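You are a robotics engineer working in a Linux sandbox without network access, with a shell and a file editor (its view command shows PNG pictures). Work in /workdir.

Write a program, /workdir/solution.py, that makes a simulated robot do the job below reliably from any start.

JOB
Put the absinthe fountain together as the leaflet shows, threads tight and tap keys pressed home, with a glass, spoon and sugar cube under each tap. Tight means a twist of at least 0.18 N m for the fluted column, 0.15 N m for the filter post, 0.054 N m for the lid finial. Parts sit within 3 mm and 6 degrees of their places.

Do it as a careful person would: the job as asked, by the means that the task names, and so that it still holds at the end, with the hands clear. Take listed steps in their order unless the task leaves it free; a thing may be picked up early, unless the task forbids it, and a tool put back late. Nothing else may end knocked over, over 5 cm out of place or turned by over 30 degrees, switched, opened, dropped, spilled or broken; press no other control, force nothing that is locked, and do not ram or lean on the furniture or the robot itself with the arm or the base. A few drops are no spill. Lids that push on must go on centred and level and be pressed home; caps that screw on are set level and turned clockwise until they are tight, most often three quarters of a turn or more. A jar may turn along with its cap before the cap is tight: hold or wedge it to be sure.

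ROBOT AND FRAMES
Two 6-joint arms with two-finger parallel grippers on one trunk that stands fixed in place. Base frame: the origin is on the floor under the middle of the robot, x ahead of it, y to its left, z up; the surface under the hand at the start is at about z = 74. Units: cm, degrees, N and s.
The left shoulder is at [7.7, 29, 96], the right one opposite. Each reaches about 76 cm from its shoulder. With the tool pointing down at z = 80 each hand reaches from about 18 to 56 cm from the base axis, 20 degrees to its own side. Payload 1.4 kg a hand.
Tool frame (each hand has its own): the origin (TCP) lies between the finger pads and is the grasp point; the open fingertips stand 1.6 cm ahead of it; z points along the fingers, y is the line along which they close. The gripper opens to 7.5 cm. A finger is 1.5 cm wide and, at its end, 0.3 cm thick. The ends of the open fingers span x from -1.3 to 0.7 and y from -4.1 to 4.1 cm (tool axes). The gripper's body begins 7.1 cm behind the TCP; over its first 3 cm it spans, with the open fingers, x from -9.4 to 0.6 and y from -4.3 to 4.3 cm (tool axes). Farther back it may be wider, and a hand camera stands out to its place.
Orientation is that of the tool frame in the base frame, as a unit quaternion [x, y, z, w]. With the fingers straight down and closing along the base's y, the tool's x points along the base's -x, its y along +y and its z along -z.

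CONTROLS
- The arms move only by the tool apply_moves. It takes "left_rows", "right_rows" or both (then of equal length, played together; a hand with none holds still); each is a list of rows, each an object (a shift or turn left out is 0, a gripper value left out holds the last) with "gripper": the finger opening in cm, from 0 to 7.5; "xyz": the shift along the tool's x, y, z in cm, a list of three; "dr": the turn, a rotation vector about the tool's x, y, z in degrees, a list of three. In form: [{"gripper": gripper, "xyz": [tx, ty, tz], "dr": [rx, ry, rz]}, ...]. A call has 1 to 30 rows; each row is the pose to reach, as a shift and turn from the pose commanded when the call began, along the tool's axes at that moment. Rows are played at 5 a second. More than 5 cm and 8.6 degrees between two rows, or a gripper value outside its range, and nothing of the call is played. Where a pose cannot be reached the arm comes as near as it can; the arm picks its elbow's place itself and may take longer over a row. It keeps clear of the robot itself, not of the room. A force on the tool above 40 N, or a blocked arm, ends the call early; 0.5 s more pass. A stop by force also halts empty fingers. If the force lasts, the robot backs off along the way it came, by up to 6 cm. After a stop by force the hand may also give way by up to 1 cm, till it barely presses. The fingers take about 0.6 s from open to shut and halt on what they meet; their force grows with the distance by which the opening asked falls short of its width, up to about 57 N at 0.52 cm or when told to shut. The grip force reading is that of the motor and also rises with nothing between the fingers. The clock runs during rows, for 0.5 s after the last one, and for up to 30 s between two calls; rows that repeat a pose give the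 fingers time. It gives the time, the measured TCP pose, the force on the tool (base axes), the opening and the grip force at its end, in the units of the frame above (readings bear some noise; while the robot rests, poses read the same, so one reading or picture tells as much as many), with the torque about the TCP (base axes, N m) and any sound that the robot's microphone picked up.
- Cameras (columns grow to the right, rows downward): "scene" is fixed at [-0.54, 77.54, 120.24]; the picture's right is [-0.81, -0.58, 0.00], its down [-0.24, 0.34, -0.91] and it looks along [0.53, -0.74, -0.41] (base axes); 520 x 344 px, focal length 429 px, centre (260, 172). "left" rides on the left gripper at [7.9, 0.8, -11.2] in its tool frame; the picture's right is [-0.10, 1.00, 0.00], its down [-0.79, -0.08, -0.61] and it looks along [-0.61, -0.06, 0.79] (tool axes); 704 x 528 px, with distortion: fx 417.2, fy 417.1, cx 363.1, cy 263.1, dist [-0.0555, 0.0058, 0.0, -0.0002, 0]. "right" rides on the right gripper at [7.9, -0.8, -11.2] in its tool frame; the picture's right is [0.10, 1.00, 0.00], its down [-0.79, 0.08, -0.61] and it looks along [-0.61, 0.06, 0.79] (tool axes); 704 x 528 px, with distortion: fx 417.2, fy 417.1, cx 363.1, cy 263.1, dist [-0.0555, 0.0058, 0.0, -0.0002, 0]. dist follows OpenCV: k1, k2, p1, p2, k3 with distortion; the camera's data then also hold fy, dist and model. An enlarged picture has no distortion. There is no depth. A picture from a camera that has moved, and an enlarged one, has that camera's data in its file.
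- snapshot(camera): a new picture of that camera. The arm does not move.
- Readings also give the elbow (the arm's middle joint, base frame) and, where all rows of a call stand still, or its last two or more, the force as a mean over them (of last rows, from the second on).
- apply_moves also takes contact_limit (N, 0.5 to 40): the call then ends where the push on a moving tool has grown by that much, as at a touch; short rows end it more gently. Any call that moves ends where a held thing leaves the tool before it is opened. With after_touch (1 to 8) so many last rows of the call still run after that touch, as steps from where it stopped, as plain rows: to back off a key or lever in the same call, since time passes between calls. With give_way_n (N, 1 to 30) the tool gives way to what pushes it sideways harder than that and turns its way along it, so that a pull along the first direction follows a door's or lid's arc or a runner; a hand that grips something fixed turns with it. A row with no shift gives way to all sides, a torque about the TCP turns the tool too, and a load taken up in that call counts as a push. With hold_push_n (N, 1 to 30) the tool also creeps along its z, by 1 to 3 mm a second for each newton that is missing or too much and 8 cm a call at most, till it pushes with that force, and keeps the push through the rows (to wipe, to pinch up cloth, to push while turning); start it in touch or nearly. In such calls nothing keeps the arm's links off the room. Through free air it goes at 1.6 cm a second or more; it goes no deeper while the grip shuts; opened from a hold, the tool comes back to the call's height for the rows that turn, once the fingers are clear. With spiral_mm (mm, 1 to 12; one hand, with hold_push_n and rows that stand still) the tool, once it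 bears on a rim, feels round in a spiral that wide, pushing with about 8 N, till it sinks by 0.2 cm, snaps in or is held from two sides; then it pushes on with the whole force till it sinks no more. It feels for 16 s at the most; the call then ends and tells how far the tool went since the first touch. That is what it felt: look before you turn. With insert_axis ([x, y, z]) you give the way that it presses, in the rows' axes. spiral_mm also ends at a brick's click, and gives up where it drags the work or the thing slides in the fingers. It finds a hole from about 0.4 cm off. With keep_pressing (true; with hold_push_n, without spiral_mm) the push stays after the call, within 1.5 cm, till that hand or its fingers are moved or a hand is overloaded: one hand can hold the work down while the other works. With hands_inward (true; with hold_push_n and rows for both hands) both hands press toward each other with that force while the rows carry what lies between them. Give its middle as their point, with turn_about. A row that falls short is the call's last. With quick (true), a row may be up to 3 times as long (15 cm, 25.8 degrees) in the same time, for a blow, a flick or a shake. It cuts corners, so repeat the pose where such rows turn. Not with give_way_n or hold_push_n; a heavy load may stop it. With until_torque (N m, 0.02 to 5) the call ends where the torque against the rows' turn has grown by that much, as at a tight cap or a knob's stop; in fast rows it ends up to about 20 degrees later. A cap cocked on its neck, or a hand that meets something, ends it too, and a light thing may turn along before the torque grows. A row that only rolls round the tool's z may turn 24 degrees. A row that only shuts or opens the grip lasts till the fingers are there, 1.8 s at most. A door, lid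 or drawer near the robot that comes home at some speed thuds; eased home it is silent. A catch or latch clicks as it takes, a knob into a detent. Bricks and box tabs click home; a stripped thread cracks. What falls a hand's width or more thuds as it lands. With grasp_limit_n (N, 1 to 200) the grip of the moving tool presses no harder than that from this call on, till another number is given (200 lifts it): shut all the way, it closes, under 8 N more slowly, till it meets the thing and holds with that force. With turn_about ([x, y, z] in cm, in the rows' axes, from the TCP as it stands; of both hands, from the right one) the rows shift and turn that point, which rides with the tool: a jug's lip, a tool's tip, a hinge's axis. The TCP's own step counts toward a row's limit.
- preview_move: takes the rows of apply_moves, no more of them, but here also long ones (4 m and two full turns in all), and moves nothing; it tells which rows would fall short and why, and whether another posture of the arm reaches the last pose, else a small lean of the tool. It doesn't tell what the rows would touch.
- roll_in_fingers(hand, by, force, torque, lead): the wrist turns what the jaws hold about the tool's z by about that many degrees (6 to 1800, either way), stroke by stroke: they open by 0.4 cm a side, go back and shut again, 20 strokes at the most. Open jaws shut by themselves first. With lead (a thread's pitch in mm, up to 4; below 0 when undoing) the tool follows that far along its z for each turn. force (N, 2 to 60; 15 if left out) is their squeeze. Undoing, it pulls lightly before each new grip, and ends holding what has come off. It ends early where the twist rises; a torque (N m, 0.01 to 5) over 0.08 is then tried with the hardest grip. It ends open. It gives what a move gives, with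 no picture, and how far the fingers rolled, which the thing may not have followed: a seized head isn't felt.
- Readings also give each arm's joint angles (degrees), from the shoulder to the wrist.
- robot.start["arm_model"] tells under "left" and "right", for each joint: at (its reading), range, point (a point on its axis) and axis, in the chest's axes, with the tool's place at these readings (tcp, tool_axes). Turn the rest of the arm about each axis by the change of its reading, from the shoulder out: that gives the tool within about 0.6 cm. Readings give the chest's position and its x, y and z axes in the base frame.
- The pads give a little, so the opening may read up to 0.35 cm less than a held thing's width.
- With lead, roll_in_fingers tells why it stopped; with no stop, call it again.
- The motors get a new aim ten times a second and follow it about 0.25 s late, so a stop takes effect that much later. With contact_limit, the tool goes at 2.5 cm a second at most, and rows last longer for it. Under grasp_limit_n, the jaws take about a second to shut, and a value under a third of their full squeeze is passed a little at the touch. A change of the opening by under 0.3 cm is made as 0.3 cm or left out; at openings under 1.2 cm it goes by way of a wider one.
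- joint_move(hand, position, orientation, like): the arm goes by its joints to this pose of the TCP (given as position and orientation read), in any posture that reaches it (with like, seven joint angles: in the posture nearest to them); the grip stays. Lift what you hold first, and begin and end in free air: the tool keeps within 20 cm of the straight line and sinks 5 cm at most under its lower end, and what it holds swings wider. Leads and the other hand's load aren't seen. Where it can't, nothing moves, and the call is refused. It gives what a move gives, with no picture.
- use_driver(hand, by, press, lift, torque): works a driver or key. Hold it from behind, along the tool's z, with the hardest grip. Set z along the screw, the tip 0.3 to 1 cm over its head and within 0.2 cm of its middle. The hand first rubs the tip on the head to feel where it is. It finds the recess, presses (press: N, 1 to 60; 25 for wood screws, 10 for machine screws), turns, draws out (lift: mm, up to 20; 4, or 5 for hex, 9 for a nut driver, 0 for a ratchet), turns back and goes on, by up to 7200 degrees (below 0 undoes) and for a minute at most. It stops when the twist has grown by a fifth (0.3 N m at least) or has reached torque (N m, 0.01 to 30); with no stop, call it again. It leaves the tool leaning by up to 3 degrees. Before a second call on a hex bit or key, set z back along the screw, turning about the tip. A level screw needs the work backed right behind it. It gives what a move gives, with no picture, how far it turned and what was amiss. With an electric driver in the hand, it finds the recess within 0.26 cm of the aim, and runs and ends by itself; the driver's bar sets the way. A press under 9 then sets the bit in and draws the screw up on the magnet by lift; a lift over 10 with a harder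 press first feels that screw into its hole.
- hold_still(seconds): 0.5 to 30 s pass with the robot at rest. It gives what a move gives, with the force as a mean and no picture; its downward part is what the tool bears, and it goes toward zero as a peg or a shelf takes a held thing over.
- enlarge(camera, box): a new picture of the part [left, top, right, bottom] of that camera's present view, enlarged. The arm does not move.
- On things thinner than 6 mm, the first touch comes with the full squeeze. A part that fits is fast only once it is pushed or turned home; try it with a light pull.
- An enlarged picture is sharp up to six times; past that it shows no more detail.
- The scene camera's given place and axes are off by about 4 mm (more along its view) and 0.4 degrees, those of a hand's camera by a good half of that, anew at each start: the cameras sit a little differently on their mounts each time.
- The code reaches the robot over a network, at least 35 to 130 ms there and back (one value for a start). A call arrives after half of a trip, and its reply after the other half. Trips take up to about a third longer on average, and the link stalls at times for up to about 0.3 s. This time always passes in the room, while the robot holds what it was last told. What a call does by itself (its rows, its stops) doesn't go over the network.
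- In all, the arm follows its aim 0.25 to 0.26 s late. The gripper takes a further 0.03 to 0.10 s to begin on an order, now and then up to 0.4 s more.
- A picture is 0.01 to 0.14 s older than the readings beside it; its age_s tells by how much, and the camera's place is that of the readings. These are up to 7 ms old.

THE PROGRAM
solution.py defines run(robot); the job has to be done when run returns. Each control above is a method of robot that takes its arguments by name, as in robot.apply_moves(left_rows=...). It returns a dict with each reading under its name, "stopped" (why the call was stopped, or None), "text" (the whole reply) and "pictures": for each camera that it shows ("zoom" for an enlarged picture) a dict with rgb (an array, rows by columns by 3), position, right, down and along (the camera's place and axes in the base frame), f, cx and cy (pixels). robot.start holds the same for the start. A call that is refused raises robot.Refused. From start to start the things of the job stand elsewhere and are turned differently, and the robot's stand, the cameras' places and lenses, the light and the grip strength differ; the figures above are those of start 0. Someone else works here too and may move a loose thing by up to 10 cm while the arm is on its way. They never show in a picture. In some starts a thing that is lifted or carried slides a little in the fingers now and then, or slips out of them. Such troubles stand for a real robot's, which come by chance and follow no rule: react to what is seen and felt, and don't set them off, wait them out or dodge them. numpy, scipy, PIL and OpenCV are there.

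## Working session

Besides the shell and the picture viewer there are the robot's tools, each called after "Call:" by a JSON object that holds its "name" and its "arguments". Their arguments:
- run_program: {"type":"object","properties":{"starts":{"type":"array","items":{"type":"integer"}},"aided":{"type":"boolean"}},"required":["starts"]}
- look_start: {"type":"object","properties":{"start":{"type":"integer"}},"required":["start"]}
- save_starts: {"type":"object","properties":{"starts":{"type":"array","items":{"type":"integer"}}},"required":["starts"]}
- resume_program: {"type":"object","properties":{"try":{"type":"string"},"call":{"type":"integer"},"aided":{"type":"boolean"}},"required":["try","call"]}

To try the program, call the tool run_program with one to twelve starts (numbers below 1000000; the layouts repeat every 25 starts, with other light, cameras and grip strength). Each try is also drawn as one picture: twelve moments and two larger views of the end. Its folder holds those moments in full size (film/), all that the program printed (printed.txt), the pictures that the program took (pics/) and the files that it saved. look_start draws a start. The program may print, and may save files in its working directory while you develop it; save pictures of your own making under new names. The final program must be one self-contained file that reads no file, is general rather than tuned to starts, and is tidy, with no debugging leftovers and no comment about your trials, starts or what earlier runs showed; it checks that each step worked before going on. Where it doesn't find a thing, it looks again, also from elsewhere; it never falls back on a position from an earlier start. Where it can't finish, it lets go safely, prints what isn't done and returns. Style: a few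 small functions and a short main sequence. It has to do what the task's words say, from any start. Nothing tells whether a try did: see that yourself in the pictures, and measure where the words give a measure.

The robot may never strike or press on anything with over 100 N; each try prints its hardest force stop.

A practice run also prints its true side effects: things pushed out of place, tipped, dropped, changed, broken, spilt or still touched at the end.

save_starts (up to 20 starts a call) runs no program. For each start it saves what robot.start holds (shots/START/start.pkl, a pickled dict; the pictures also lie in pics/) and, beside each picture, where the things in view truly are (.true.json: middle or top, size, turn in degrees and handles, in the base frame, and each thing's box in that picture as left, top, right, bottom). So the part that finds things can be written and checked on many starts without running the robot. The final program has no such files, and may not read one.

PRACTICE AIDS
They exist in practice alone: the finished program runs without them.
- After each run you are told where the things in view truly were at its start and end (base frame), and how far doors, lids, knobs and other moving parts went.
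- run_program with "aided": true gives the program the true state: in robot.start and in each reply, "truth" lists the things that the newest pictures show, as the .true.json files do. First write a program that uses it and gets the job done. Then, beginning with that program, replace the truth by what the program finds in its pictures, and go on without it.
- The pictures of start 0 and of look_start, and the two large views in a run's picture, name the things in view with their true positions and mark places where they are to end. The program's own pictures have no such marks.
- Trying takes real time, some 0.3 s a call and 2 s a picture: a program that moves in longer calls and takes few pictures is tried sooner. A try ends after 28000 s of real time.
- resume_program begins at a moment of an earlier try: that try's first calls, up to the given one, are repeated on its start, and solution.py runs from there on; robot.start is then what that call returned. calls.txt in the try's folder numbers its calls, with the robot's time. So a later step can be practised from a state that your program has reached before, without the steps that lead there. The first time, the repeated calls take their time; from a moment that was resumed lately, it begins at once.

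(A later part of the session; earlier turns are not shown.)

```bash
cd /workdir; cat src/e_vision.py src/f_motion.py
```

```text
# ---------------------------------------------------------------- fitting models to pictures

class Picture:
    """A picture with its lens; camera is the body that took it."""

    def __init__(self, data, camera):
        self.rgb, self.camera, self.f = data["rgb"], camera, data["f"]
        self.centre, self.warp = np.array([data["cx"], data["cy"]]) - 0.5, data.get("dist", (0, 0))[:2]
        self.size, self.slopes = np.array(self.rgb.shape[1::-1]), None

    def project(self, points):
        """Pixels of points given in the camera's axes."""
        xy = points[..., :2] / np.maximum(points[..., 2:], 0.01)
        r2 = np.minimum((xy * xy).sum(-1, keepdims=True), 2)
        return xy * (1 + self.warp[0] * r2 + self.warp[1] * r2 * r2) * self.f + self.centre

    def rays(self, pixels):
        seen = xy = (np.asarray(pixels, float) - self.centre) / self.f
        for _ in range(5):
            r2 = (xy * xy).sum(-1, keepdims=True)
            xy = seen / (1 + self.warp[0] * r2 + self.warp[1] * r2 * r2)
        return np.concatenate([xy, np.ones_like(xy[..., :1])], -1)

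    def inside(self, pixels, margin=3):
        return ((pixels > margin) & (pixels < self.size - 1 - margin)).all(-1)

    def find_slopes(self, image=None, blur=0.9):
        image = np.log(self.rgb + np.float32(25)) if image is None else image
        image = cv2.GaussianBlur(image, (0, 0), blur)
        self.slopes = [cv2.Sobel(image, cv2.CV_32F, *d) for d in ((1, 0), (0, 1))]
        self.grain = 0.02 + 2 * np.median(np.hypot(*[s[::4, ::4] for s in self.slopes]))

    def edge_strength(self, pixels, normals, offsets):
        """For each pixel and offset along its normal: how clear an edge runs across, from 0 to 1."""
        if self.slopes is None:
            self.find_slopes()
        across, lengthwise = 0, 0
        nx, ny = normals.astype(np.float32).T[:, :, None, None]
        for shift in (-1.5, 0, 1.5):
            at = ((pixels + shift * normals[:, ::-1] * (1, -1))[:, None] + normals[:, None] * offsets[:, None])
            gx, gy = (np.atleast_3d(cv2.remap(s, at.astype(np.float32), None, cv2.INTER_LINEAR)) for s in self.slopes)
            across, lengthwise = across + gx * nx + gy * ny, lengthwise + gy * nx - gx * ny
        across, lengthwise = (np.sqrt((x * x).mean(-1)) / 3 for x in (across, lengthwise))
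        return np.maximum(across - lengthwise, 0) / (across + self.grain), across


def visible_edges(picture, shape, T, blockers):
    """The shape's edges at T (camera axes): pixels, normals, and how a twist moves them across."""
    points, runs = shape.edges(inv(T)[:3, 3])
    seen = apply(T, points)
    keep = picture.inside(picture.project(seen)) & (seen[:, 2] > 3)
    for other, there in blockers:
        back = inv(there)
        keep[keep] = ~other.hides(apply(back, seen[keep]), back[:3, 3])
    points, runs, seen = points[keep], runs[keep], seen[keep]
    pixels = picture.project(seen)
    slopes = np.stack([picture.project(seen + 0.01 * axis) - pixels for axis in T[:3, :3].T], -1) / 0.01
    normals = unit(np.einsum("nij,nj->ni", slopes, runs))[:, ::-1] * (1, -1)
    shifts = np.einsum("ni,nij->nj", normals, slopes)
    return pixels, normals, np.c_[np.radians(np.cross(points, shifts)), shifts]


def best_twist(table, offsets, J, start, cov):
    """Searches the likely twists for the one that lays most model edges on picture edges."""
    values, vectors = np.linalg.eigh(cov)
    root = vectors * np.sqrt(np.maximum(values, 1e-12))
    rows, pitch = np.arange(len(J)), offsets[1] - offsets[0]
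    best = np.linalg.solve(root, start)[None]
    reach = np.sqrt(((J @ root) ** 2).sum(1).mean())
    for width, count in ((1.2, 700), (0.45, 300), (0.2, 200), (0.08, 150)):
        soft = cv2.GaussianBlur(table, (0, 1), max(0.6, 0.15 * width * reach / pitch))
        tries = np.r_[best, best[RNG.integers(len(best), size=count)] + width * RNG.normal(size=(count, 6))]
        columns = np.clip(((tries @ root.T - start) @ J.T - offsets[0]) / pitch + 0.5, 0, len(offsets) - 1)
        gain = (soft[rows, columns.astype(int)].mean(1) - soft.mean()) * np.exp(-0.02 * (tries ** 2).sum(1))
        best = tries[np.argsort(-gain)[:4]]
    return root @ best[0]


class Fit:
    """Fits a shape that is expected at T (camera axes), with covariance cov of its twist.

    Of its edge points, count are in view; score is the share of them that the picture bears out, and least is that
    share in the worst level direction.
    """

    def __init__(self, picture, shape, T, cov, blockers=(), rounds=3):
        self.pose, self.twist, self.count, self.score, self.least = T, np.zeros(6), 0, 0.0, 0.0
        depth = max(apply(T, shape.middle)[2], 5)
        tight = max(0.6, 0.018 * picture.f / depth)
        prior = np.linalg.inv(cov + 1e-8 * np.eye(6))
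        for step in range(rounds):
            pixels, normals, J = visible_edges(picture, shape, self.pose, blockers)
            if len(J) < 12:
                self.count, self.score = 0, 0.0
                return
            doubt = np.sqrt(((J @ cov) * J).sum(1).mean())
            reach = 5 * tight + min(110, 3.5 * doubt * (1, 0.15, 0)[min(step, 2)])
            offsets = np.linspace(-reach, reach, 2 * int(min(reach / 0.7, 45)) + 1)
            table, raw = picture.edge_strength(pixels, normals, offsets)
            start = self.twist
            if step < 2 and doubt > tight * (1, 6)[step]:
                self.twist = best_twist(table, offsets, J, start, cov if step == 0 else cov * 0.03 + np.outer(start, start))
            self.settle(table, raw, offsets, J, start, prior, tight)
            self.pose = T @ twist(self.twist)
        floor = np.diag(np.square([0.25, 0.25, 0.25, 0, 0, 0]))
        sight = unit(inv(self.pose)[:3, 3] - shape.middle)
        floor[3:, 3:] = (0.012 + 0.15 * depth / picture.f) ** 2 * np.eye(3) + (0.008 * depth) ** 2 * np.outer(sight, sight)
        floor = adjoint(pose(shape.middle)) @ floor @ adjoint(pose(shape.middle)).T
        damping = np.linalg.inv(np.eye(6) + self.weight @ floor)
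        self.weight, self.pull = damping @ self.weight, damping @ self.pull

    def settle(self, table, raw, offsets, J, start, prior, tight):
        """Draws the model's edges to the nearest clear ridges of the table."""
        left, mid, right = raw[:, :-2], raw[:, 1:-1], raw[:, 2:]
        pitch = offsets[1] - offsets[0]
        ridges = offsets[1:-1] + pitch * np.clip((left - right) / (2 * (left + right - 2 * mid) - 1e-9), -0.5, 0.5)
        clear = table[:, 1:-1] ** 2 * ((mid > left) & (mid >= right))
        for width in max(tight, pitch * 0.6) * np.array([2.5, 1.8, 1.3, 1, 1, 1]):
            share = clear * np.exp(-0.5 * ((ridges - (J @ (self.twist - start))[:, None]) / width) ** 2)
            total = share.sum(1)
            goal = (share * ridges).sum(1) / (total + 1e-9) + J @ start
            trust = total / (total + 0.12)
            weighted = J.T * trust * min(1, 40 / len(J)) / tight ** 2
            self.weight, self.pull = weighted @ J, weighted @ goal
            self.twist = np.linalg.solve(self.weight + prior, self.pull)
        level = J[:, 3:5]
        self.count, self.score = len(J), trust.mean()
        self.least = np.linalg.eigvals(np.linalg.solve(level.T @ level + np.eye(2), level.T * trust @ level)).real.min()


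# ---------------------------------------------------------------- moving the arms

STIFFNESS = np.radians([80, 78, 80, 11, 10, 10])  # N m per degree
DEAD_BAND = np.array([0.12, 0.4, 0.22, 0.17, 0.18, 0.19])
SLAB, TRUNK = box((-20, 16), (-45, 45), (78.5, 85.6), 50), box((-20, 5), (-14, 14), (70, 104), 50)
UNSEEN = thinned(box((17, 90), (-60, 60), (TABLE, TABLE + 20), 50).surface(2.5), 2)
MOUNT = Shape(bulk=[rod((0, 0, -10), (0, 0, 4), 4.6)], step=1.5)
WIDE = 7.5


def camera_pose(data):
    T = pose(data["position"])
    T[:3, :3] = Rotation.from_matrix(np.c_[data["right"], data["down"], data["along"]]).as_matrix()
    return T


class Arm:
    """One arm. Its methods take true poses and joint angles, and make up for the arm's errors."""

    def __init__(self, world, name, side):
        self.world, self.name, self.side = world, name, side
        start, belief = world.robot.start, world.belief
        self.origin = pose((6, 30 * side, 96))
        self.shoulder = Body(belief, "shoulder", self.origin, [0.5, 0.8, 0.5, 1.2, 0.8, 0.6])
        self.tool = Joints(belief, side, self.shoulder)
        self.held, self.hold, self.bias, self.squeeze = None, None, np.zeros(6), 200
        self.sense(start)
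        self.command = self.trimmed = self.tool.read
        mount = inv(self.origin @ forward(side, self.command)) @ camera_pose(start["pictures"][name])
        self.camera = Body(belief, name, mount, [0.25, 0.25, 0.25, 0.12, 0.12, 0.12], self.tool)

    @property
    def other(self):
        return next(arm for arm in self.world.arms if arm is not self)

    def sense(self, reply):
        q = np.delete(reply[self.name + "_joint angles"], 2)
        miss = reply[self.name + "_position"] - (self.origin @ forward(self.side, q))[:3, 3]
        q = q + np.degrees(np.linalg.pinv(levers(self.side, q).T) @ miss)
        self.opening = reply[self.name + "_grip_width"]
        self.tool.sense(q, -self.torques(q, 0))
        self.state = q, self.opening

    def torques(self, q, push):
        """The joint torques that bear the held thing and push down with that force."""
        if self.held is None:
            return levers(self.side, q) @ UP * -push / 100
        centre = apply(self.held.local, self.held.shape.middle)
        return levers(self.side, q, centre) @ UP * (WEIGHTS.get(self.held.kind, 0) - push) / 100

    def postures(self, poses):
        return inverse(self.side, inv(self.shoulder.pose) @ poses)

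    def solve(self, T):
        """The joint angles for a tool pose, or None if it is out of reach."""
        q = self.postures(T)
        return q if self.slack(q) > 0 else None

    def slack(self, q):
        """How many degrees are left to the nearest joint limit or singular posture."""
        q = q - self.tool.offsets
        return np.nan_to_num(np.minimum(q - LIMITS[:, 0], LIMITS[:, 1] - q).min(-1), nan=-99)

    def pose_at(self, q):
        return self.shoulder.pose @ forward(self.side, q)

    def bodywork(self, q=None):
        """The arm's shapes, and where they are now or in another posture."""
        frames = self.shoulder.pose @ (self.tool.frames if q is None else links(self.side, q))
        T = frames[-1] @ HOME_TOOL
        return ([(FINGERS[s], T @ pose((0, s * self.opening / 2, 0))) for s in (1, -1)] + [(PALM, T), (STALK, T)]
                + [(shape, frames[k]) for k, shape in LINKS.items()])

    def play(self, commands, opening=None, **options):
        """Sends joint commands as rows, with more rows between those that lie far apart."""
        rows, last = [], self.command
        for q in commands:
            step = untwist(inv(forward(self.side, last)) @ forward(self.side, q))
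            rows += list(np.linspace(last, q, int(max(norm(step[:3]) / 7.5, norm(step[3:]) / 4.4)) + 2)[1:])
            last = q
        grip = {} if opening is None else {"gripper": float(np.clip(opening, 0, WIDE))}
        for chunk in np.array_split(rows, (len(rows) + 29) // 30):
            steps = [untwist(inv(forward(self.side, self.command)) @ forward(self.side, q)) for q in chunk]
            reply = self.world.robot.apply_moves(
                **{self.name + "_rows": [{"xyz": list(s[3:]), "dr": list(s[:3]), **grip} for s in steps]}, **options)
            for arm in self.world.arms:
                arm.sense(reply)
            why, short = reply["stopped"], "out of reach" in reply["text"]
            self.command = chunk[-1]
            if why or short:
                self.relax()
            if short and abs(self.command - chunk[-1]).max() > 8:
                why = "the arm fell short"
            if why and "left the tool" in why:
                raise Lost(self.held, "a thing slipped from the fingers")
            if why:
                raise (Resisted if "torque grew" in why else Failed)(why)
        return reply

    def relax(self):
        """Commands the pose that the arm has got to; after a stop, the robot's own aim lies a little off it."""
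        self.command, robot = self.tool.read, self.world.robot
        T = self.origin @ forward(self.side, self.command)
        with contextlib.suppress(robot.Refused):
            self.sense(robot.joint_move(hand=self.name, position=list(T[:3, 3]), like=list(np.insert(self.command, 2, 0)),
                                        orientation=list(Rotation.from_matrix(T[:3, :3]).as_quat())))

    def bias_at(self, q):
        """What has been learnt of the command's error holds only near the posture where it was learnt."""
        return self.bias * np.exp(-(norm(q - self.trimmed) / 50) ** 2)

    def follow(self, path, push=0, opening=None, grip_first=False, **options):
        """Goes through true joint angles. The commands lead by the joints' friction and by the load."""
        commands, last, lead = [self.command] * grip_first, self.tool.angles, np.zeros(6)
        for q, force in zip(path, np.broadcast_to(push, len(path))):
            lead, last = np.clip(lead + (q - last) * 2.5, -DEAD_BAND, DEAD_BAND), q
            commands.append(self.tool.reading_for(q) + lead + self.bias_at(q) + self.torques(q, force) / STIFFNESS)
        return self.play(commands, opening, **options)

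    def line(self, start, goal, step=1.0):
        """Joint angles along the straight way between two poses, or None."""
        turn, shift = turn_of(inv(start) @ goal), goal[:3, 3] - start[:3, 3]
        n = int(max(norm(shift), norm(turn) / 4) / step) + 1
        path = [self.solve(moved(start @ pose(turn=turn * t), start[:3, 3] + shift * t)) for t in np.arange(1, n + 1) / n]
        return None if any(q is None for q in path) else path

    def slide(self, goal, step=1.0, push=0, **options):
        """Goes straight to a pose nearby."""
        path = self.line(self.tool.pose, goal, step)
        if path is None:
            raise Failed("a place is out of reach")
        return self.follow(path + path[-1:], push, **options)

    def glide(self, goal, step=1.0):
        """Goes straight to a pose in free air."""
        self.slide(goal, step)
        self.trim(self.solve(goal))

    def trim(self, wanted):
        """Learns from what a move in free air has left over."""
        if norm((self.pose_at(wanted) - self.tool.pose)[:3, 3]) > 2.5:
            self.relax()
            raise Failed("something holds the hand back")
        error = wanted - self.tool.angles
        self.bias, self.trimmed = np.clip(self.bias_at(wanted) + error - 0.7 * np.clip(error, -0.3, 0.3), -4, 4), wanted

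    def settle(self, goal, point=(0, 0, 0), near=0.07, tries=5):
        """Corrects the pose in free air till a point of the tool is where it should be."""
        for _ in range(tries):
            miss = apply(goal, point) - apply(self.tool.pose, point)
            if norm(miss * (1, 1, 0.5)) < near and norm(turn_of(inv(goal) @ self.tool.pose)) < 0.7:
                return
            self.glide(goal)

    def grip(self, opening, squeeze=None, rows=2):
        self.squeeze = squeeze or self.squeeze
        return self.play([self.command] * rows, opening, grasp_limit_n=self.squeeze)

    def soar(self):
        """Takes the hand as high as it gets on a straight way."""
        ways = [path for _, path, _ in Space(self).exits(self.tool.pose, self.tool.angles, 4, self.opening)]
        self.follow(max(ways, key=lambda path: self.pose_at(path[-1])[2, 3]))

    def travel(self, goal, opening=None, whole=True):
        """Goes to a pose by a way that keeps clear of everything; if not the whole way, then up to its narrow end."""
        space = Space(self, opening)
        out, rest, home = space.route(goal, 4.0)
        if out and len(space.openings) > 1:
            self.follow(out)
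            out = []
        rest += home * whole
        self.follow(out + rest + rest[-1:], opening=opening)
        self.trim(rest[-1])

    def approach(self, *way):
        """Travels to a pose. If need be, the other arm makes way for a while."""
        try:
            self.travel(*way)
        except Blocked:
            post = self.other.tool.pose
            self.world.park(self.other)
            self.travel(*way)
            with contextlib.suppress(Blocked):
                self.other.travel(post)


class Space:
    """What one arm has to keep clear of: the things, and the other arm in some postures (None: as it stands)."""

    def __init__(self, arm, opening=None, touching=(), postures=(None,), ignoring=()):
        self.arm = arm
        things = [t for t in arm.world.things if t is not arm.held and t not in ignoring]
        other = [apply(T, shape.cloud) for q in postures for shape, T in arm.other.bodywork(q)]
        other += [apply(a.shoulder.pose, MOUNT.cloud) for a in arm.world.arms] + [UNSEEN] * arm.world.wary
        self.trees = [cKDTree(np.concatenate([apply(t.pose, t.shape.cloud) for t in things if t not in spared] + other),
                              balanced_tree=False, compact_nodes=False) for spared in (touching, ())]
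        self.openings = [arm.opening] + ([] if opening is None or abs(opening - arm.opening) < 0.3 else [opening])
        self.load = np.zeros((0, 4))
        if arm.held:
            self.load = np.pad(apply(arm.held.local, thinned(arm.held.shape.cloud, 0.6)), ((0, 0), (0, 1)))

    def room(self, q, openings=None):
        """The least distance to anything, up to 5 cm. The fingers and their load may meet what they are to touch."""
        arm = self.arm
        frames = arm.shoulder.pose @ links(arm.side, q)
        T, widths = frames[-1] @ HOME_TOOL, openings or self.openings
        if arm.held and arm.held.kind == "glass" and lean(T @ arm.held.local) > 25:
            return -1
        fingers = np.concatenate([(FINGER_BALLS + (0, w / 2, 0, 0)) * (1, s, 1, 1) for w in widths for s in (1, -1)])
        room = min(5.0, 0.3 + 5 * (apply(T, fingers[:, :3])[:, 2].min() - TABLE))
        if T[0, 3] < 38 and T[2, 3] < 100:  # the robot guards its own stand by the readings
            hand, read = np.r_[fingers, PALM_BALLS], arm.origin @ forward(arm.side, q - arm.tool.offsets)
            room = min(room, SLAB.gap(apply(read, hand[:, :3])).min() - 0.7)
        groups = [(T, fingers), (T, self.load)], [(T, PALM_BALLS)] + [(frames[k], b) for k, b in LINK_BALLS.items()]
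        for tree, group, table in zip(self.trees, groups, (TABLE - 1.2, TABLE)):
            points = np.concatenate([apply(T, b[:, :3]) for T, b in group])
            gaps = np.min([tree.query(points, eps=0.15, distance_upper_bound=max(room, 0) + 1)[0], SLAB.gap(points) + 0.5,
                           TRUNK.gap(points), points[:, 2] - table], 0)
            room = min(room, (gaps - np.concatenate([b[:, 3] for _, b in group])).min())
        return room

    def walk(self, way, length, need, speed, openings=None):
        """Steps along a way (a function from 0..1 to joint angles), slowly where it is narrow; None if blocked."""
        path, t, step = [], 0.0, 0.5
        while t < 1:
            t = min(1.0, t + step / max(length, 0.01))
            q = way(t)
            room = -1 if q is None else self.room(q, openings)
            if room < need:
                return None
            path.append(q)
            step = np.clip(0.8 * room, 0.6, min(speed, step + 0.25 * speed, 0.7 + 0.5 * length * (1 - t)))
        return path

    def exits(self, T, q, speed, opening):
        """Straight ways out from a pose, each as (cost, path, room at its end)."""
        room = self.room(q, [opening])
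        out = [(0, [q], self.room(q))]
        back, level = -T[:3, 2], unit(-T[:3, 2] * (1, 1, 0) + 0.2 * T[:3, 0] * (1, 1, 0))
        shifts = [(UP * h, 0) for h in (3, 7, 12, 19)] + [(d * v, 0) for d in (5, 10) for v in (back, level)]
        for shift, tilt in shifts + [(UP * 10, 14), (UP * 10, 26), (UP * 7 + level * 7, 0)] if out[0][2] < 5 else []:
            turn = np.cross(UP, level) * tilt
            path = self.walk(lambda t: self.arm.solve(moved(pose(turn=t * turn) @ T, T[:3, 3] + t * shift)), norm(shift),
                             min(room - 0.25, 1) if room > 0.55 else room - 0.15, speed, [opening])
            if path:
                out.append((norm(shift) + tilt / 4, [q] + path, self.room(path[-1])))
        if max(end for _, _, end in out) < 0.7:
            ways = [lambda t, v=v: self.arm.solve(moved(T, T[:3, 3] + t * v)) for v in circle(6, 2, n=8)[:-1]]
            for way in ways + [lambda t: q + 0.3 * t * (HOME_ANGLES - q)]:
                path = self.walk(way, 12, room - 0.15, speed, [opening])
                out += [(12, [q] + path, self.room(path[-1]))] if path else []
        return out

    def sweep(self, stops, need, speed):
        """The way through some postures with all joints turning evenly, or None."""
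        path = []
        for a, b in zip(stops, stops[1:]):
            if min(self.room(a + (b - a) * t) for t in (0.5, 0.25, 0.75)) < need:
                return None
        for a, b in zip(stops, stops[1:]):
            poses = [forward(self.arm.side, q) for q in np.linspace(a, b, 5)]
            steps = [untwist(inv(x) @ y) for x, y in zip(poses, poses[1:])]
            length = 4 * max(max(norm(s[3:]), norm(s[:3]) / 1.9) for s in steps)
            part = self.walk(lambda t: a + (b - a) * t, length, need, speed)
            if part is None:
                return None
            path += part
        return path

    def detour(self, starts, ends, need, speed):
        """Lets ways branch out from two sets of postures till they meet. Gives the stops from a start to an end."""
        trees = [[q] for q in starts], [[q] for q in ends]
        for n in range(500):
            mine, theirs = trees[n % 2], trees[1 - n % 2]
            way, size = mine[int(len(mine) * RNG.random() ** 0.6)], RNG.choice((0.35, 1))
            T, swing = self.arm.pose_at(way[-1]), pose(turn=size * RNG.normal(0, (7, 7, 18)))
            q = self.arm.solve(moved(swing @ T, T[:3, 3] + size * RNG.normal((-3, 0, 2), 6)) if n % 4 < 2 else
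                               self.arm.pose_at(way[-1] + size * RNG.normal(0.15 * (HOME_ANGLES - way[-1]), 10)))
            if q is not None and self.room(q) > need and self.sweep([way[-1], q], need, speed):
                mine.append(way + [q])
                for other in sorted(theirs, key=lambda other: norm(other[-1] - q))[:2]:
                    if self.sweep([q, other[-1]], need, speed):
                        stops = (way + [q] + other[::-1])[::-1 if n % 2 else 1]
                        for k in range(len(stops) - 2, 0, -1):
                            if self.sweep([stops[k - 1], stops[k + 1]], need, speed):
                                del stops[k]
                        return stops

    def route(self, goal, speed):
        """The way to a pose in three parts: out from where the arm is, through the open, and in to the pose."""
        arm, end = self.arm, self.arm.solve(goal)
        if end is None or self.room(end, self.openings[-1:]) < 0.1:
            raise Blocked("a place is out of reach")
        exits = (self.exits(arm.tool.pose, arm.tool.angles, speed, self.openings[0]),
                 self.exits(goal, end, speed, self.openings[-1]))
        for need in (2.0, 1.2, 0.7):
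            outs, homes = ({tuple(path[-1]): (cost, path) for cost, path, room in side if room >= need} for side in exits)
            pairs = sorted(itertools.product(outs, homes), key=lambda pair: outs[pair[0]][0] + homes[pair[1]][0])
            stops = next((pair for pair in np.array(pairs) if self.sweep(pair, need, speed)), None)
            if pairs and stops is None:
                stops = self.detour(np.array(list(outs)), np.array(list(homes)), need, speed)
            between = stops is not None and self.sweep(stops, need - 0.3, speed)
            if between:
                return outs[tuple(stops[0])][1][1:], between, homes[tuple(stops[-1])][1][-2::-1]
        raise Blocked("found no free way")
```

```bash
cd /workdir; cat src/g_world.py src/h_find.py
```

```text
# ---------------------------------------------------------------- the robot's picture of the world

WEIGHTS = {"foot": 1.8, "column": 1.8, "knop": 0.2, "crosspiece": 1.7, "bowl": 2.0, "post": 0.7, "lid": 1.4, "finial": 0.5,
           "key": 0.3, "saucer": 0.65, "glass": 1.4, "spoon": 0.25}
# Tool poses (x, y, z, yaw, pitch, roll) from which the left hand's camera covers its half of the table.
SURVEY = [(44, 4, 100, 0, 70, 25), (28, -4, 100, -60, 80, -25), (20, 4, 100, 30, 90, 0), (36, 14, 106, -10, 58, -15),
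          (44, 28, 100, 0, 60, 25), (48, 28, 104, -30, 70, -25), (44, 28, 100, 60, 80, -25), (36, 28, 100, 60, 88, -25),
          (20, 36, 100, -30, 80, 0), (32, 44, 100, -75, 88, -25)]
PARKED = (24, 42, 103, 20, 78, 0)
SEEN = 0.33  # the least score of a convincing fit
# How far a held part may slide, or swing round the fingertips; how far a loose one with clear edges may shift.
SLIDES = [([3, 4, 3, 0.45, 0.2, 0.45], None), ([2, 10, 2, 0.4, 0.15, 0.4], 0.8 * UP)]
SHIFTS = [([0.5, 0.5, 4, 0.25, 0.25, 0.1], None)]
SHIFTY = ("foot", "knop", "crosspiece", "gasket", "post", "finial", "key", "saucer", "spoon", "sugar")


def mirrored(side, x, y, z, yaw, pitch, roll):
    return aimed((x, side * y, z), side * yaw, pitch, side * roll)


def lookouts(arm, point, slopes, distances):
    """Tool poses in reach from which the hand's camera looks at a point."""
    poses = []
    for yaw, slope, far in itertools.product(range(-120, 121, 15), slopes, distances):
        T = aimed((0, 0, 0), yaw, slope + 24)
        poses.append(moved(T, point - far * aimed(point, yaw, slope)[:3, 2] - (T @ arm.camera.local)[:3, 3]))
    return np.array(poses)[arm.slack(arm.postures(np.array(poses))) > 2]


def sight(camera, T, point, solids):
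    """How well a camera at T would see the room round a point, past some solids; and in which direction it would look."""
    (column, row), spots = camera.lens.project(apply(inv(T), point)), point + circle(1.2, n=8)[:-1]
    hidden = np.any([shape.hides(apply(inv(X), spots), apply(inv(X), T[:3, 3])) for shape, X in solids], 0)
    ray = point - T[:3, 3]
    return (1 - hidden.mean()) * (30 / norm(ray)) ** 0.4 * (40 < column < 660 and 40 < row < 260), unit(ray)


class World:
    """The arms, the cameras and the things on the table."""

    def __init__(self, robot):
        self.robot, self.belief, self.things, self.loose, self.wary = robot, Filter(), [], [], False
        self.arms = [Arm(self, "left", 1), Arm(self, "right", -1)]
        self.scene = Body(self.belief, "scene", camera_pose(robot.start["pictures"]["scene"]), [0.4] * 5 + [0.6])
        self.cameras = [self.scene] + [arm.camera for arm in self.arms]
        for camera in self.cameras:
            camera.lens = Picture(robot.start["pictures"][camera.kind], camera)

    def take(self, camera, box=None):
        """A new picture, enlarged if a box is given."""
        reply = self.robot.enlarge(camera=camera.kind, box=box) if box else self.robot.snapshot(camera=camera.kind)
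        picture = Picture(next(iter(reply["pictures"].values())), camera)
        picture.postures = [arm.state for arm in self.arms]
        return picture

    def wake(self):
        """Lifts the hands from where they start, and shuts them."""
        for arm in self.arms:
            arm.follow(np.linspace(arm.tool.angles, arm.tool.angles - (0, 11, 0, 0, 0, 0), 4), opening=0)

    def park(self, arm):
        goal = mirrored(arm.side, *PARKED)
        if norm(untwist(inv(goal) @ arm.tool.pose)) > 4:
            with contextlib.suppress(Blocked):
                arm.travel(goal, None if arm.held else 0)

    def free_arms(self):
        return [arm for arm in self.arms if arm.held is None]

    def stand_back(self):
        for arm in sorted(self.arms, key=lambda a: a.side * a.tool.pose[1, 3]):
            arm.soar()
            self.park(arm)

    @contextlib.contextmanager
    def aloft(self):
        """Keeps the hands above all things, while their places are in doubt."""
        was = self.wary
        if not was:
            self.stand_back()
        self.wary = True
        try:
            yield
        finally:
            self.wary = was

    def survey(self, jitter=0):
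        """Pictures of the whole table from both hands."""
        pictures = []
        for arm in self.free_arms():
            self.park(arm.other)
            for view in SURVEY:
                with contextlib.suppress(Failed):
                    arm.travel(mirrored(arm.side, *(view + jitter * RNG.normal(0, (2, 2, 0.5, 6, 2, 6)))))
                    pictures.append(self.take(arm.camera))
        return pictures

    def circle_round(self, subjects, point, count):
        """Takes the hands to places from which they look at a point on some things from different sides. Yields each one's camera."""
        solids, views, chosen = [(t.shape, t.pose) for t in self.things if t not in subjects] + [(SLAB, np.eye(4))], [], []
        for arm in self.free_arms():
            space = Space(arm, postures=())
            for T in lookouts(arm, point, (15, 28, 40, 52, 64), (32, 40, 48, 56)):
                if space.room(arm.solve(T)) > 2:
                    worth, ray = sight(arm.camera, T @ arm.camera.local, point, solids)
                    views.append([worth * (0.1 - ray[2]) ** 2 * RNG.uniform(0.8, 1), ray, arm, T])
        for _ in range(count if views else 0):
            worth, ray, arm, T = max(views, key=lambda view: view[0])
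            chosen += [(arm, T)] * bool(worth)
            for view in views:
                view[0] *= min(1, 1.5 * norm(view[1] - ray))
        for arm, T in sorted(chosen, key=lambda view: (view[0].side, view[1][1, 3])):
            with contextlib.suppress(Failed):
                self.park(arm.other)
                arm.travel(T, 0)
                yield arm.camera

    def blockers(self, camera, thing=None):
        """What may hide something from a camera, in its axes."""
        back = inv(camera.pose)
        solids = [(t.shape, t.pose) for t in self.things if t is not thing]
        for arm in self.arms:
            solids += arm.bodywork()[:3 if arm.camera is camera else None]
        return [(shape, back @ T) for shape, T in solids]

    def measure(self, picture, thing, least=SEEN, shape=None):
        """Fits a thing in a picture and, if that is convincing, corrects the estimates. Gives the fit."""
        T, H = self.belief.relative(thing, picture.camera)
        cov, blockers = H @ self.belief.cov @ H.T, self.blockers(picture.camera, thing)
        fit = Fit(picture, shape or thing.shape, T, cov, blockers)
        held = isinstance(thing.parent, Joints) and (thing.parent is picture.camera.parent or not thing.shape.clear)
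        if (held or thing.kind in SHIFTY) and 0 < fit.score < 0.55:
            slip = [3, 4, 3, 0.45, 0.2, 0.45] if held else [0.5, 0.5, 4, 0.25, 0.25, 0.1]
            wider = Fit(picture, thing.shape, T, cov + thing.doubt(slip), blockers)
            if wider.score > max(0.5, fit.score + 0.12):
                thing.loosen(slip)
                fit = wider
        if fit.score > least:
            self.belief.update(H, fit.weight, fit.pull)
        return fit

    def shown(self, camera, points):
        """Where some points are in a camera's view; those outside it or hidden by an arm are left out."""
        seen = apply(inv(camera.pose), points)
        keep = camera.lens.inside(camera.lens.project(seen)) & (seen[:, 2] > 3)
        for shape, T in self.blockers(camera)[len(self.things):]:
            keep[keep] = ~shape.hides(apply(inv(T), seen[keep]), inv(T)[:3, 3])
        return camera.lens.project(seen[keep]), seen[keep, 2]

    def close_up(self, camera, focus, margin=0.8):
        """An enlarged picture of the room round some points, or None if the camera sees too few of them."""
        (pixels, depths), size = self.shown(camera, focus), camera.lens.size
        if len(pixels) > 0.2 * len(focus):
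            share = np.clip(((np.ptp(pixels, axis=0) + 2 * margin * camera.lens.f / depths.mean()) / size).max(), 0.14, 1)
            corner = np.clip((pixels.min(0) + pixels.max(0) - share * size) / 2, 0, size * (1 - share))
            return self.take(camera, [int(v) for v in np.r_[corner, corner + share * size]])

    def look(self, cameras, things, focus):
        """Measures things in enlarged pictures. Gives each thing's best score."""
        scores = dict.fromkeys(things, 0.0)
        for picture in filter(None, (self.close_up(camera, focus) for camera in cameras)):
            for thing in things:
                scores[thing] = max(scores[thing], self.measure(picture, thing).score)
        return scores

    def recall(self, postures):
        """Lets the arms' models stand as they stood for an earlier picture."""
        for arm, (read, opening) in zip(self.arms, postures):
            arm.tool.sense(read)
            arm.opening = opening

    def place(self, picture):
        """Notes where a picture was taken from, and which of it the arms leave free."""
        self.recall(picture.postures)
        picture.pose, picture.free = picture.camera.pose, np.ones(picture.size[::-1], np.uint8)
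        for arm in self.arms:
            for shape, T in arm.bodywork()[:3 if arm.camera is picture.camera else None]:
                for solid in shape.solids:
                    corners = apply(inv(picture.pose) @ T, solid.hull.points)
                    if corners[:, 2].min() > 0.5:
                        outline = cv2.convexHull(picture.project(corners).astype(np.int32))
                        cv2.fillConvexPoly(picture.free, outline, 0)
        picture.free = cv2.erode(picture.free, np.ones((13, 13)), borderValue=0)


# ---------------------------------------------------------------- finding the things

CELL = 0.2
AREA = np.array([[12.0, -62.0], [90.0, 56.0]])


def table_grid(area, cell, z):
    """The middles of the cells that cover an area of the table, at a height over it."""
    x, y = np.meshgrid(*(np.arange(a, b, cell) for a, b in area.T), indexing="ij")
    return np.stack([x, y, np.full_like(x, TABLE + z)], -1)


def sample(picture, image, points):
    """An image's values where points of the room show in the picture, and whether they show there."""
    seen = apply(inv(picture.pose), points)
    at = picture.project(seen).astype(np.float32)
    shown = (seen[..., 2] > 3) & (cv2.remap(picture.free, at, None, cv2.INTER_NEAREST) > 0)
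    return cv2.remap(image, at, None, cv2.INTER_LINEAR), shown


def largest(mask):
    count, labels, stats, _ = cv2.connectedComponentsWithStats(mask.astype(np.uint8))
    return labels == (1 + np.argmax(stats[1:, cv2.CC_STAT_AREA]) if count > 1 else -1)


def marble(picture):
    """The largest green patch."""
    r, g, b = cv2.blur(picture.rgb, (3, 3)).astype(np.float32).transpose(2, 0, 1) + 4
    green = ((g > 1.1 * r) & (g > 1.04 * b) & (g * g > 1.22 * r * b)).astype(np.uint8)
    patch = largest(cv2.morphologyEx(green, cv2.MORPH_OPEN, np.ones((5, 5))))
    out = np.zeros(green.shape, np.float32)
    if patch.sum() > 1500:
        cv2.fillConvexPoly(out, cv2.convexHull(np.argwhere(patch)[:, ::-1]), 1)
    return out


def find_plinth(world, pictures):
    """Finds the plinth by its colour, and lets its outline give a first idea of the arms' errors."""
    cells, masks = table_grid(AREA, 1, 1.6), [marble(p) for p in pictures]
    green, shown = np.swapaxes([sample(p, m, cells) for p, m in zip(pictures, masks)], 0, 1)
    share = (green * shown).sum(0) / (shown.sum(0) + 2)
    patch = cells[largest(share > 0.45 * share.max())][:, :2]
    if len(patch) < 100:
        raise Failed("found no plinth")
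    yaw = heading(np.linalg.eigh(np.cov(patch.T))[1][:, 1])
    plinth = Body(world.belief, "plinth", pose((*patch.mean(0), TABLE), (0, 0, yaw % 180)), [0, 0, 6, 3, 3, 0])
    outline = Shape(box((-15, 15), (-5.5, 5.5), (0, 1.6), 0.5, sharp=False), step=2)
    for picture, mask in sorted(zip(pictures, masks), key=lambda x: -x[1].sum() * x[0].pose[2, 3] ** 2):
        if mask.any():
            world.recall(picture.postures)
            picture.find_slopes(mask, 2)
            world.measure(picture, plinth, shape=outline, least=0.25)
            picture.slopes = None
    return plinth


def edge_field(image):
    """How clear an edge is at each place, as a vector at twice its normal's angle."""
    gx, gy = (cv2.Sobel(image, cv2.CV_32F, *d) for d in ((0, 1), (1, 0)))
    xx, yy, xy = (np.einsum("ijk,ijk->ij", a, b) for a, b in ((gx, gx), (gy, gy), (gx, gy)))
    return np.dstack([xx - yy, 2 * xy]) / (xx + yy + 0.25)[..., None]


def ramp(value, low, high):
    return np.clip((value - low) / (high - low), 0, 1)


def rest_pose(kind, tilt=0, height=0):
    """A thing tilted by that much, with its middle over the origin and its lowest point at that height."""
    T = pose(turn=(tilt, 0, 0))
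    middle = apply(T, SHAPES[kind].middle) * bool(tilt)
    return pose((-middle[0], -middle[1], height - apply(T, SHAPES[kind].cloud)[:, 2].min())) @ T


class TopView:
    """What several pictures agree on, as seen from above at some height over the table."""

    LEVELS = np.array([0.2, 0.8, 1.4, 2.0, 3.0, 4.2, 9.0, 10.5, 12.4])

    def __init__(self, pictures, area):
        self.pictures, self.area, self.layers = pictures, area, {}
        self.cells = table_grid(area, CELL, 0)[..., :2]
        self.images = [cv2.GaussianBlur(np.log(p.rgb + np.float32(25)), (0, 0), 0.8) - p.camera.grey for p in pictures]
        r, g, b = self.gather(0.9, lambda image: image).transpose(2, 0, 1)
        self.colours = {"warm": ramp(g - b, 0.06, 0.22) * ramp(r - g, 0.5, 0.3) * ramp(r - g, -0.05, 0.04),
                        "green": ramp(g - r, 0.1, 0.4), "red": ramp(r - g, 0.3, 0.6),
                        "white": ramp(np.minimum(r, b) - 0.5 * abs(r - b), 0.05, 0.3),
                        "grey": ramp(abs(g) / 5 + abs(r - g) + abs(g - b), 0.16, 0.1)}

    def gather(self, z, feature):
        """The weighted mean over the pictures of some feature of their views of a level plane."""
        cells = table_grid(self.area, CELL, z)
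        total = np.zeros_like(feature(np.zeros(cells.shape, np.float32)))
        weights = np.full(cells.shape[:2], 0.2, np.float32)
        for picture, image in zip(self.pictures, self.images):
            eye = picture.pose[:3, 3]
            part = tuple(slice(*np.clip((eye[k] + np.array([-52, 52]) - self.area[0, k]) / CELL, 0, None).astype(int))
                         for k in (0, 1))
            if min(cells[part].shape[:2]) > 2:
                values, shown = sample(picture, image, cells[part])
                far = np.linalg.norm(cells[part] - eye, axis=-1)
                weight = np.float32(shown * np.minimum(1, 42 / far) ** 2 * ramp((eye[2] - TABLE - z) / far, 0.35, 0.65))
                total[part] += feature(values) * weight[..., None]
                weights[part] += weight
        return total / weights[..., None]

    def table(self):
        """The cells in the rectangle round the bare table top."""
        bare = largest(cv2.erode(self.colours["grey"], np.ones((5, 5))) > 0.3)
        return np.outer(*(cv2.dilate(np.uint8(bare.any(k)), np.ones((21, 1))) for k in (1, 0))) > 0

    def edges(self, z):
        level = self.LEVELS[np.argmin(abs(self.LEVELS - z))]
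        if level not in self.layers:
            self.layers[level] = cv2.split(cv2.GaussianBlur(self.gather(level, edge_field), (0, 0), 0.6))
        return self.layers[level]

    def match(self, shape, rest, colour, yaws):
        """For each cell: how well the shape fits there, and at which yaw. A rod doesn't fit on a line that runs on."""
        points, runs = shape.edges(apply(inv(rest), 500 * UP))
        points, runs = apply(rest, points), runs @ rest[:3, :3].T
        level = (abs(runs[:, 2]) < 0.5) & (abs(points[:, 2:] - self.LEVELS).min(1) < 0.45)
        some = RNG.permutation(np.flatnonzero(level))[:90]
        inner, outer = footprint(apply(rest, shape.cloud))
        span = np.ptp(apply(rest, shape.cloud), axis=0)
        best, turn = np.full(self.cells.shape[:2], -9, np.float32), np.zeros(self.cells.shape[:2])
        for yaw in yaws:
            score = np.zeros_like(best)
            for point, run in zip(apply(spin(yaw), points[some]), runs[some]):
                angle = np.radians(2 * (heading(run) + yaw + 90))
                for field, share in zip(self.edges(point[2]), (np.cos(angle), np.sin(angle))):
                    add_shifted(score, field, point, share / len(some))
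            for group, sign in ((inner, 0.5), (outer, -0.5)) if colour else ():
                for point in apply(spin(yaw), group):
                    add_shifted(score, self.colours[colour], point, sign / len(group))
            if span.max() > 17 and np.median(span) < 4:
                beyond = np.zeros((2, *score.shape), np.float32)
                for total, sign in zip(beyond, (0.6, -0.6)):
                    add_shifted(total, score, apply(spin(yaw), sign * span * (span > 17)), 1)
                score -= 0.6 * beyond.max(0) * (span[2] < 17)
            turn[score > best] = yaw
            best = np.maximum(best, score)
        return best, turn


def add_shifted(total, field, offset, share):
    """Adds to each cell a share of the field's value at that offset from it."""
    steps = [int(round(d / CELL)) for d in offset[:2]]
    here, there = (tuple(slice(max(0, s * d), max(0, n + min(0, s * d))) for d, n in zip(steps, total.shape)) for s in (-1, 1))
    total[here] += np.float32(share) * field[there]


def footprint(cloud):
    """Some points of the table under a cloud's low part, and some just beside it."""
    cloud = cloud[cloud[:, 2] < 5, :2]
    spots = RNG.uniform(cloud.min(0) - 1.2, cloud.max(0) + 1.2, (1500, 2))
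    gaps, spots = cKDTree(cloud).query(spots)[0], np.pad(spots, ((0, 0), (0, 1)))
    return spots[gaps < 0.2][:30], spots[(gaps > 0.55) & (gaps < 1.2)][:30]


# How each kind of thing looks from above: its colour, its yaws, and the tilts and heights at which it rests.
LOOKS = {
    "plinth": ("green", range(30, 151, 2), [(0, 0)]),
    "leaflet": ("white", range(-24, 25, 3), [(0, 0)]), "rack": ("warm", range(0, 360, 6), [(0, 0)]),
    "rest": (None, [], []), "stand": (None, [], []), "spoon": (None, range(0, 360, 5), [(0, 1.5), (0, 0)]),
    "crosspiece": (None, range(0, 180, 3), [(0, 0)]), "gasket": ("red", [0], [(0, 1.4), (0, 0)]),
    "knop": ("green", range(190, 360, 20), [(0, 0)]), "sugar": ("white", range(0, 90, 15), [(0, 0)]),
    "bowl": (None, range(0, 360, 10), [(0, 0)]), "glass": (None, [0], [(0, 0)]), "saucer": (None, [0], [(0, 0)]),
    "lid": (None, [0], [(0, 0)]), "foot": (None, [0], [(0, 0)]), "post": ("warm", range(0, 360, 10), [(91, 0)]),
    "finial": ("warm", range(0, 360, 20), [(103, 0)]), "key": ("warm", range(0, 360, 15), [(104, 0)]),
    "column": (None, range(0, 360, 6), [(0, 1.8), (0, 0), (90, 0)]),
}
# The tilts and heights at which parts may also rest when they have fallen, or have been put down for a while.
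FALLEN = {"crosspiece": [(90, 0), (180, 0), (270, 0)], "knop": [(90, 0)], "bowl": [(97, 0)], "post": [(0, 0)],
          "finial": [(0, 0)], "column": [(72, 0), (81, 0), (99, 0), (92, 1.1)]}
# The things, in the order in which they are sought. Those in one group look alike.
GROUPS = [["leaflet"], ["rack"], ["spoon"] * 2, ["rest"], ["gasket"], ["stand"], ["knop"], ["crosspiece"], ["post"], ["bowl"],
          ["saucer"] * 2, ["sugar"] * 2, ["glass"] * 2, ["finial", "key", "key"], ["foot"], ["lid"], ["column"]]
# Things that are also sought by another that they lie on or under.
HINTS = {"rest": ("spoon", [(0, 2.7, -1.5), (0, -2.7, -1.5)]), "stand": ("gasket", [(0, 0, -1.4)]),
         "column": ("rack", [(7.3, 0, 1.8), (-7.3, 0, 1.8)])}
LOOSE = np.array([0.5, 0.5, 8, 0.5, 0.5, 0.05])


def spread_of(kind, T):
    """How uncertain a resting thing's pose is, when it has just been found."""
    return LOOSE + (lean(T) > 30) * np.array([7, 7, 0, 0.4, 0.4, 0.5] if SHAPES[kind].radius > 8 else [3, 3, 3, 0, 0, 0.08])


def lineage(thing):
    """A thing and all that it rides on."""
    return [thing] + (lineage(thing.parent) if thing.parent else [])


def points_of(thing):
    return apply(thing.pose, thing.shape.cloud[::len(thing.shape.cloud) // 150 + 1])


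def best_views(pictures, shape, T, count):
    """The pictures that show most of a shape from nearest by."""
    points = apply(T, shape.cloud[::len(shape.cloud) // 40 + 1])
    worth = {p: sample(p, p.free, points[None])[1].mean() ** 2 / norm(p.pose[:3, 3] - points.mean(0)) for p in pictures}
    return [p for p in sorted(pictures, key=worth.get, reverse=True)[:count] if worth[p] > 0.4 * max(worth.values())]


def likeness(pictures, kind, T, others):
    """How well a kind of thing at about T, among other things, fits the pictures."""
    shape = SHAPES[kind]
    A = adjoint(pose(shape.middle) @ moved(inv(T), 0))
    cov, scores = A @ np.diag(np.square(spread_of(kind, T) * 0.7)) @ A.T, []
    for p in best_views(pictures, shape, T, 3):
        blockers = [(t.shape, inv(p.pose) @ t.pose) for t in others]
        scores.append(Fit(p, shape, inv(p.pose) @ T, cov, blockers, rounds=2).score)
    return sum(scores) / (len(scores) + 0.2)


def candidates(view, kind, allowed, count, fallen):
    """The likeliest poses of a kind of thing, each with its score."""
    (colour, yaws, rests), out = LOOKS[kind], []
    for tilt, height in rests + FALLEN.get(kind, []) * bool(fallen):
        rest = rest_pose(kind, tilt, height)
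        scores, turns = view.match(SHAPES[kind], rest, colour, [0] if SHAPES[kind].round and not tilt else yaws)
        scores[~allowed] = -9
        least = 0.55 * scores.max()
        for rank in range(count + (4 if fallen else 1)):
            cell = np.unravel_index(np.argmax(scores), scores.shape)
            if scores[cell] < least and rank >= count:
                break
            for yaw in range(0, 360, 30) if kind in ("key", "finial") else [0]:
                out.append((scores[cell], pose((*view.cells[cell], TABLE), (0, 0, turns[cell] + yaw)) @ rest))
            scores[np.linalg.norm(view.cells - view.cells[cell], axis=-1) < 2.5] = -9
            scores[covered(view, [apply(out[-1][1], SHAPES[kind].cloud)])] = -9
    return out


def covered(view, clouds):
    """The cells that some clouds of points stand on."""
    taken = np.zeros(view.cells.shape[:2], np.uint8)
    for points in clouds:
        outline = cv2.convexHull(((points[:, 1::-1] - view.area[0, ::-1]) / CELL).astype(np.int32))
        cv2.fillConvexPoly(taken, outline, 1)
    return cv2.dilate(taken, np.ones((3, 3))) > 0


def seek(world, view, kinds, allowed, lost=None):
    """The likely places of some things, as (kind, pose, likeness): the best first, and no two at one spot."""
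    others = [t for t in world.things if lost not in lineage(t) and t.kind != {"spoon": "rest", "gasket": "stand"}.get(kinds[0])]
    allowed = allowed & ~covered(view, [apply(t.pose, t.shape.cloud) for t in others])
    options = [(score, kind, T) for kind in set(kinds) for score, T in candidates(view, kind, allowed, len(kinds), lost)]
    clue, offsets = HINTS.get(kinds[0], (None, []))
    options += [(0.2, kinds[0], t.pose @ pose(p)) for t in world.things if t.kind == clue for p in offsets]
    rated = [(likeness(view.pictures, kind, T, others), score, kind, T) for score, kind, T in options]
    spots, wanted = [], list(kinds) * (3 if lost else 1)
    for fit, score, kind, T in sorted(rated, key=lambda x: -x[0] - 0.5 * x[1]):
        middle = apply(T, SHAPES[kind].middle)
        if kind in wanted and all(norm(middle - spot) > 2 for spot in spots):
            wanted.remove(kind)
            spots.append(middle)
            yield kind, T, fit


def refine(world, pictures, things, count=5):
    """Measures things in the pictures that show them best."""
    views = {thing: best_views(pictures, thing.shape, thing.pose, count) for thing in things}
    for picture in pictures:
        world.recall(picture.postures)
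        for thing in things:
            if picture in views[thing]:
                world.measure(picture, thing, 0.4)
    world.recall([arm.state for arm in world.arms])


def table_top(things):
    """The part of the table that the things stand on."""
    spots = np.concatenate([apply(t.pose, t.shape.cloud[::9]) * (1, 1, 0) for t in things])
    return Hull(np.r_[spots, spots + 200 * UP], 50)


def take_stock(world, pictures):
    """Finds all the things in the survey's pictures, and by them the errors of the arms and cameras."""
    for picture in pictures:
        world.place(picture)
    plinth = world.plinth = find_plinth(world, pictures)
    world.things.append(plinth)
    refine(world, pictures, [plinth], len(pictures))
    cells = table_grid(plinth.position[:2] + [[-20], [20]], 1, 0)
    for picture in pictures:
        world.place(picture)
    for arm in world.arms:
        samples = [sample(p, p.rgb, cells) for p in pictures if p.camera is arm.camera]
        arm.camera.grey = np.log(np.median(np.concatenate([rgb[shown] for rgb, shown in samples]), 0) + 25).astype(np.float32)
    view = TopView(pictures, AREA)
    table = view.table()
    for kinds in GROUPS:
        allowed = table & (view.cells[..., 0] > plinth.position[0]) if kinds == ["leaflet"] else table
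        for kind, T, fit in list(seek(world, view, kinds, allowed)):
            thing = Body(world.belief, kind, T, np.zeros(6))
            thing.put(None, T, spread_of(kind, T))
            thing.doubtful = fit < 0.36
            world.things.append(thing)
    refine(world, pictures, world.things[1:])
    world.top = table_top(world.things)
    world.look([world.scene], [plinth], points_of(plinth))


def is_there(world, thing):
    """Whether a thing is seen to be where it is believed to be, in enlarged pictures from two new sides."""
    cameras = world.circle_round([thing], thing.centre, 2)
    scores = [world.look([camera], [thing], points_of(thing))[thing] for camera in cameras]
    return max(scores, default=0) > SEEN + 0.07 * (not thing.shape.clear)


def has_stayed(world, thing):
    """Whether a large thing is seen not to have shifted any way, from where the cameras are."""
    pictures = filter(None, (world.close_up(camera, points_of(thing)) for camera in world.cameras))
    fits = [world.measure(picture, thing, 0.45) for picture in pictures]
    return np.mean([fit.least for fit in fits if fit.score] or [0]) > SEEN


def search(world, thing, near):
    """Seeks a thing round the place where it was last known, or else all over the table. Gives whether it is found."""
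    spot, reach = ground(thing.shape, thing.pose)[:3, 3], 11 + thing.shape.radius
    room = np.concatenate([spot + circle(r, z, n=12) for r in (5, 0.8 * reach) for z in (0, thing.shape.middle[2] * 2)])
    pictures = (list(filter(None, (world.close_up(camera, room) for camera in world.circle_round([thing], spot, 5))))
                if near else world.survey(1))
    for picture in pictures:
        world.place(picture)
    view = TopView(pictures, spot[:2] + np.array([[-1], [1]]) * (reach + 2) if near else AREA)
    others = cKDTree([t.centre for t in world.things if t.kind in HOLDS and thing not in lineage(t)])
    for _, T, _ in seek(world, view, [thing.kind], near or view.table(), thing) if pictures else ():
        thing.put(None, T, spread_of(thing.kind, T))
        refine(world, pictures, [thing])
        if is_there(world, thing) and others.query(thing.centre)[0] > 1.2:
            return True
    return False


def find_again(world, thing):
    """Finds a thing that is not where it was believed to be."""
    with world.aloft():
        if not (thing.parent and is_there(world, thing) or any(search(world, thing, near) for near in (True, False, False))):
            raise Failed(f"can't find the {thing.kind}")
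```

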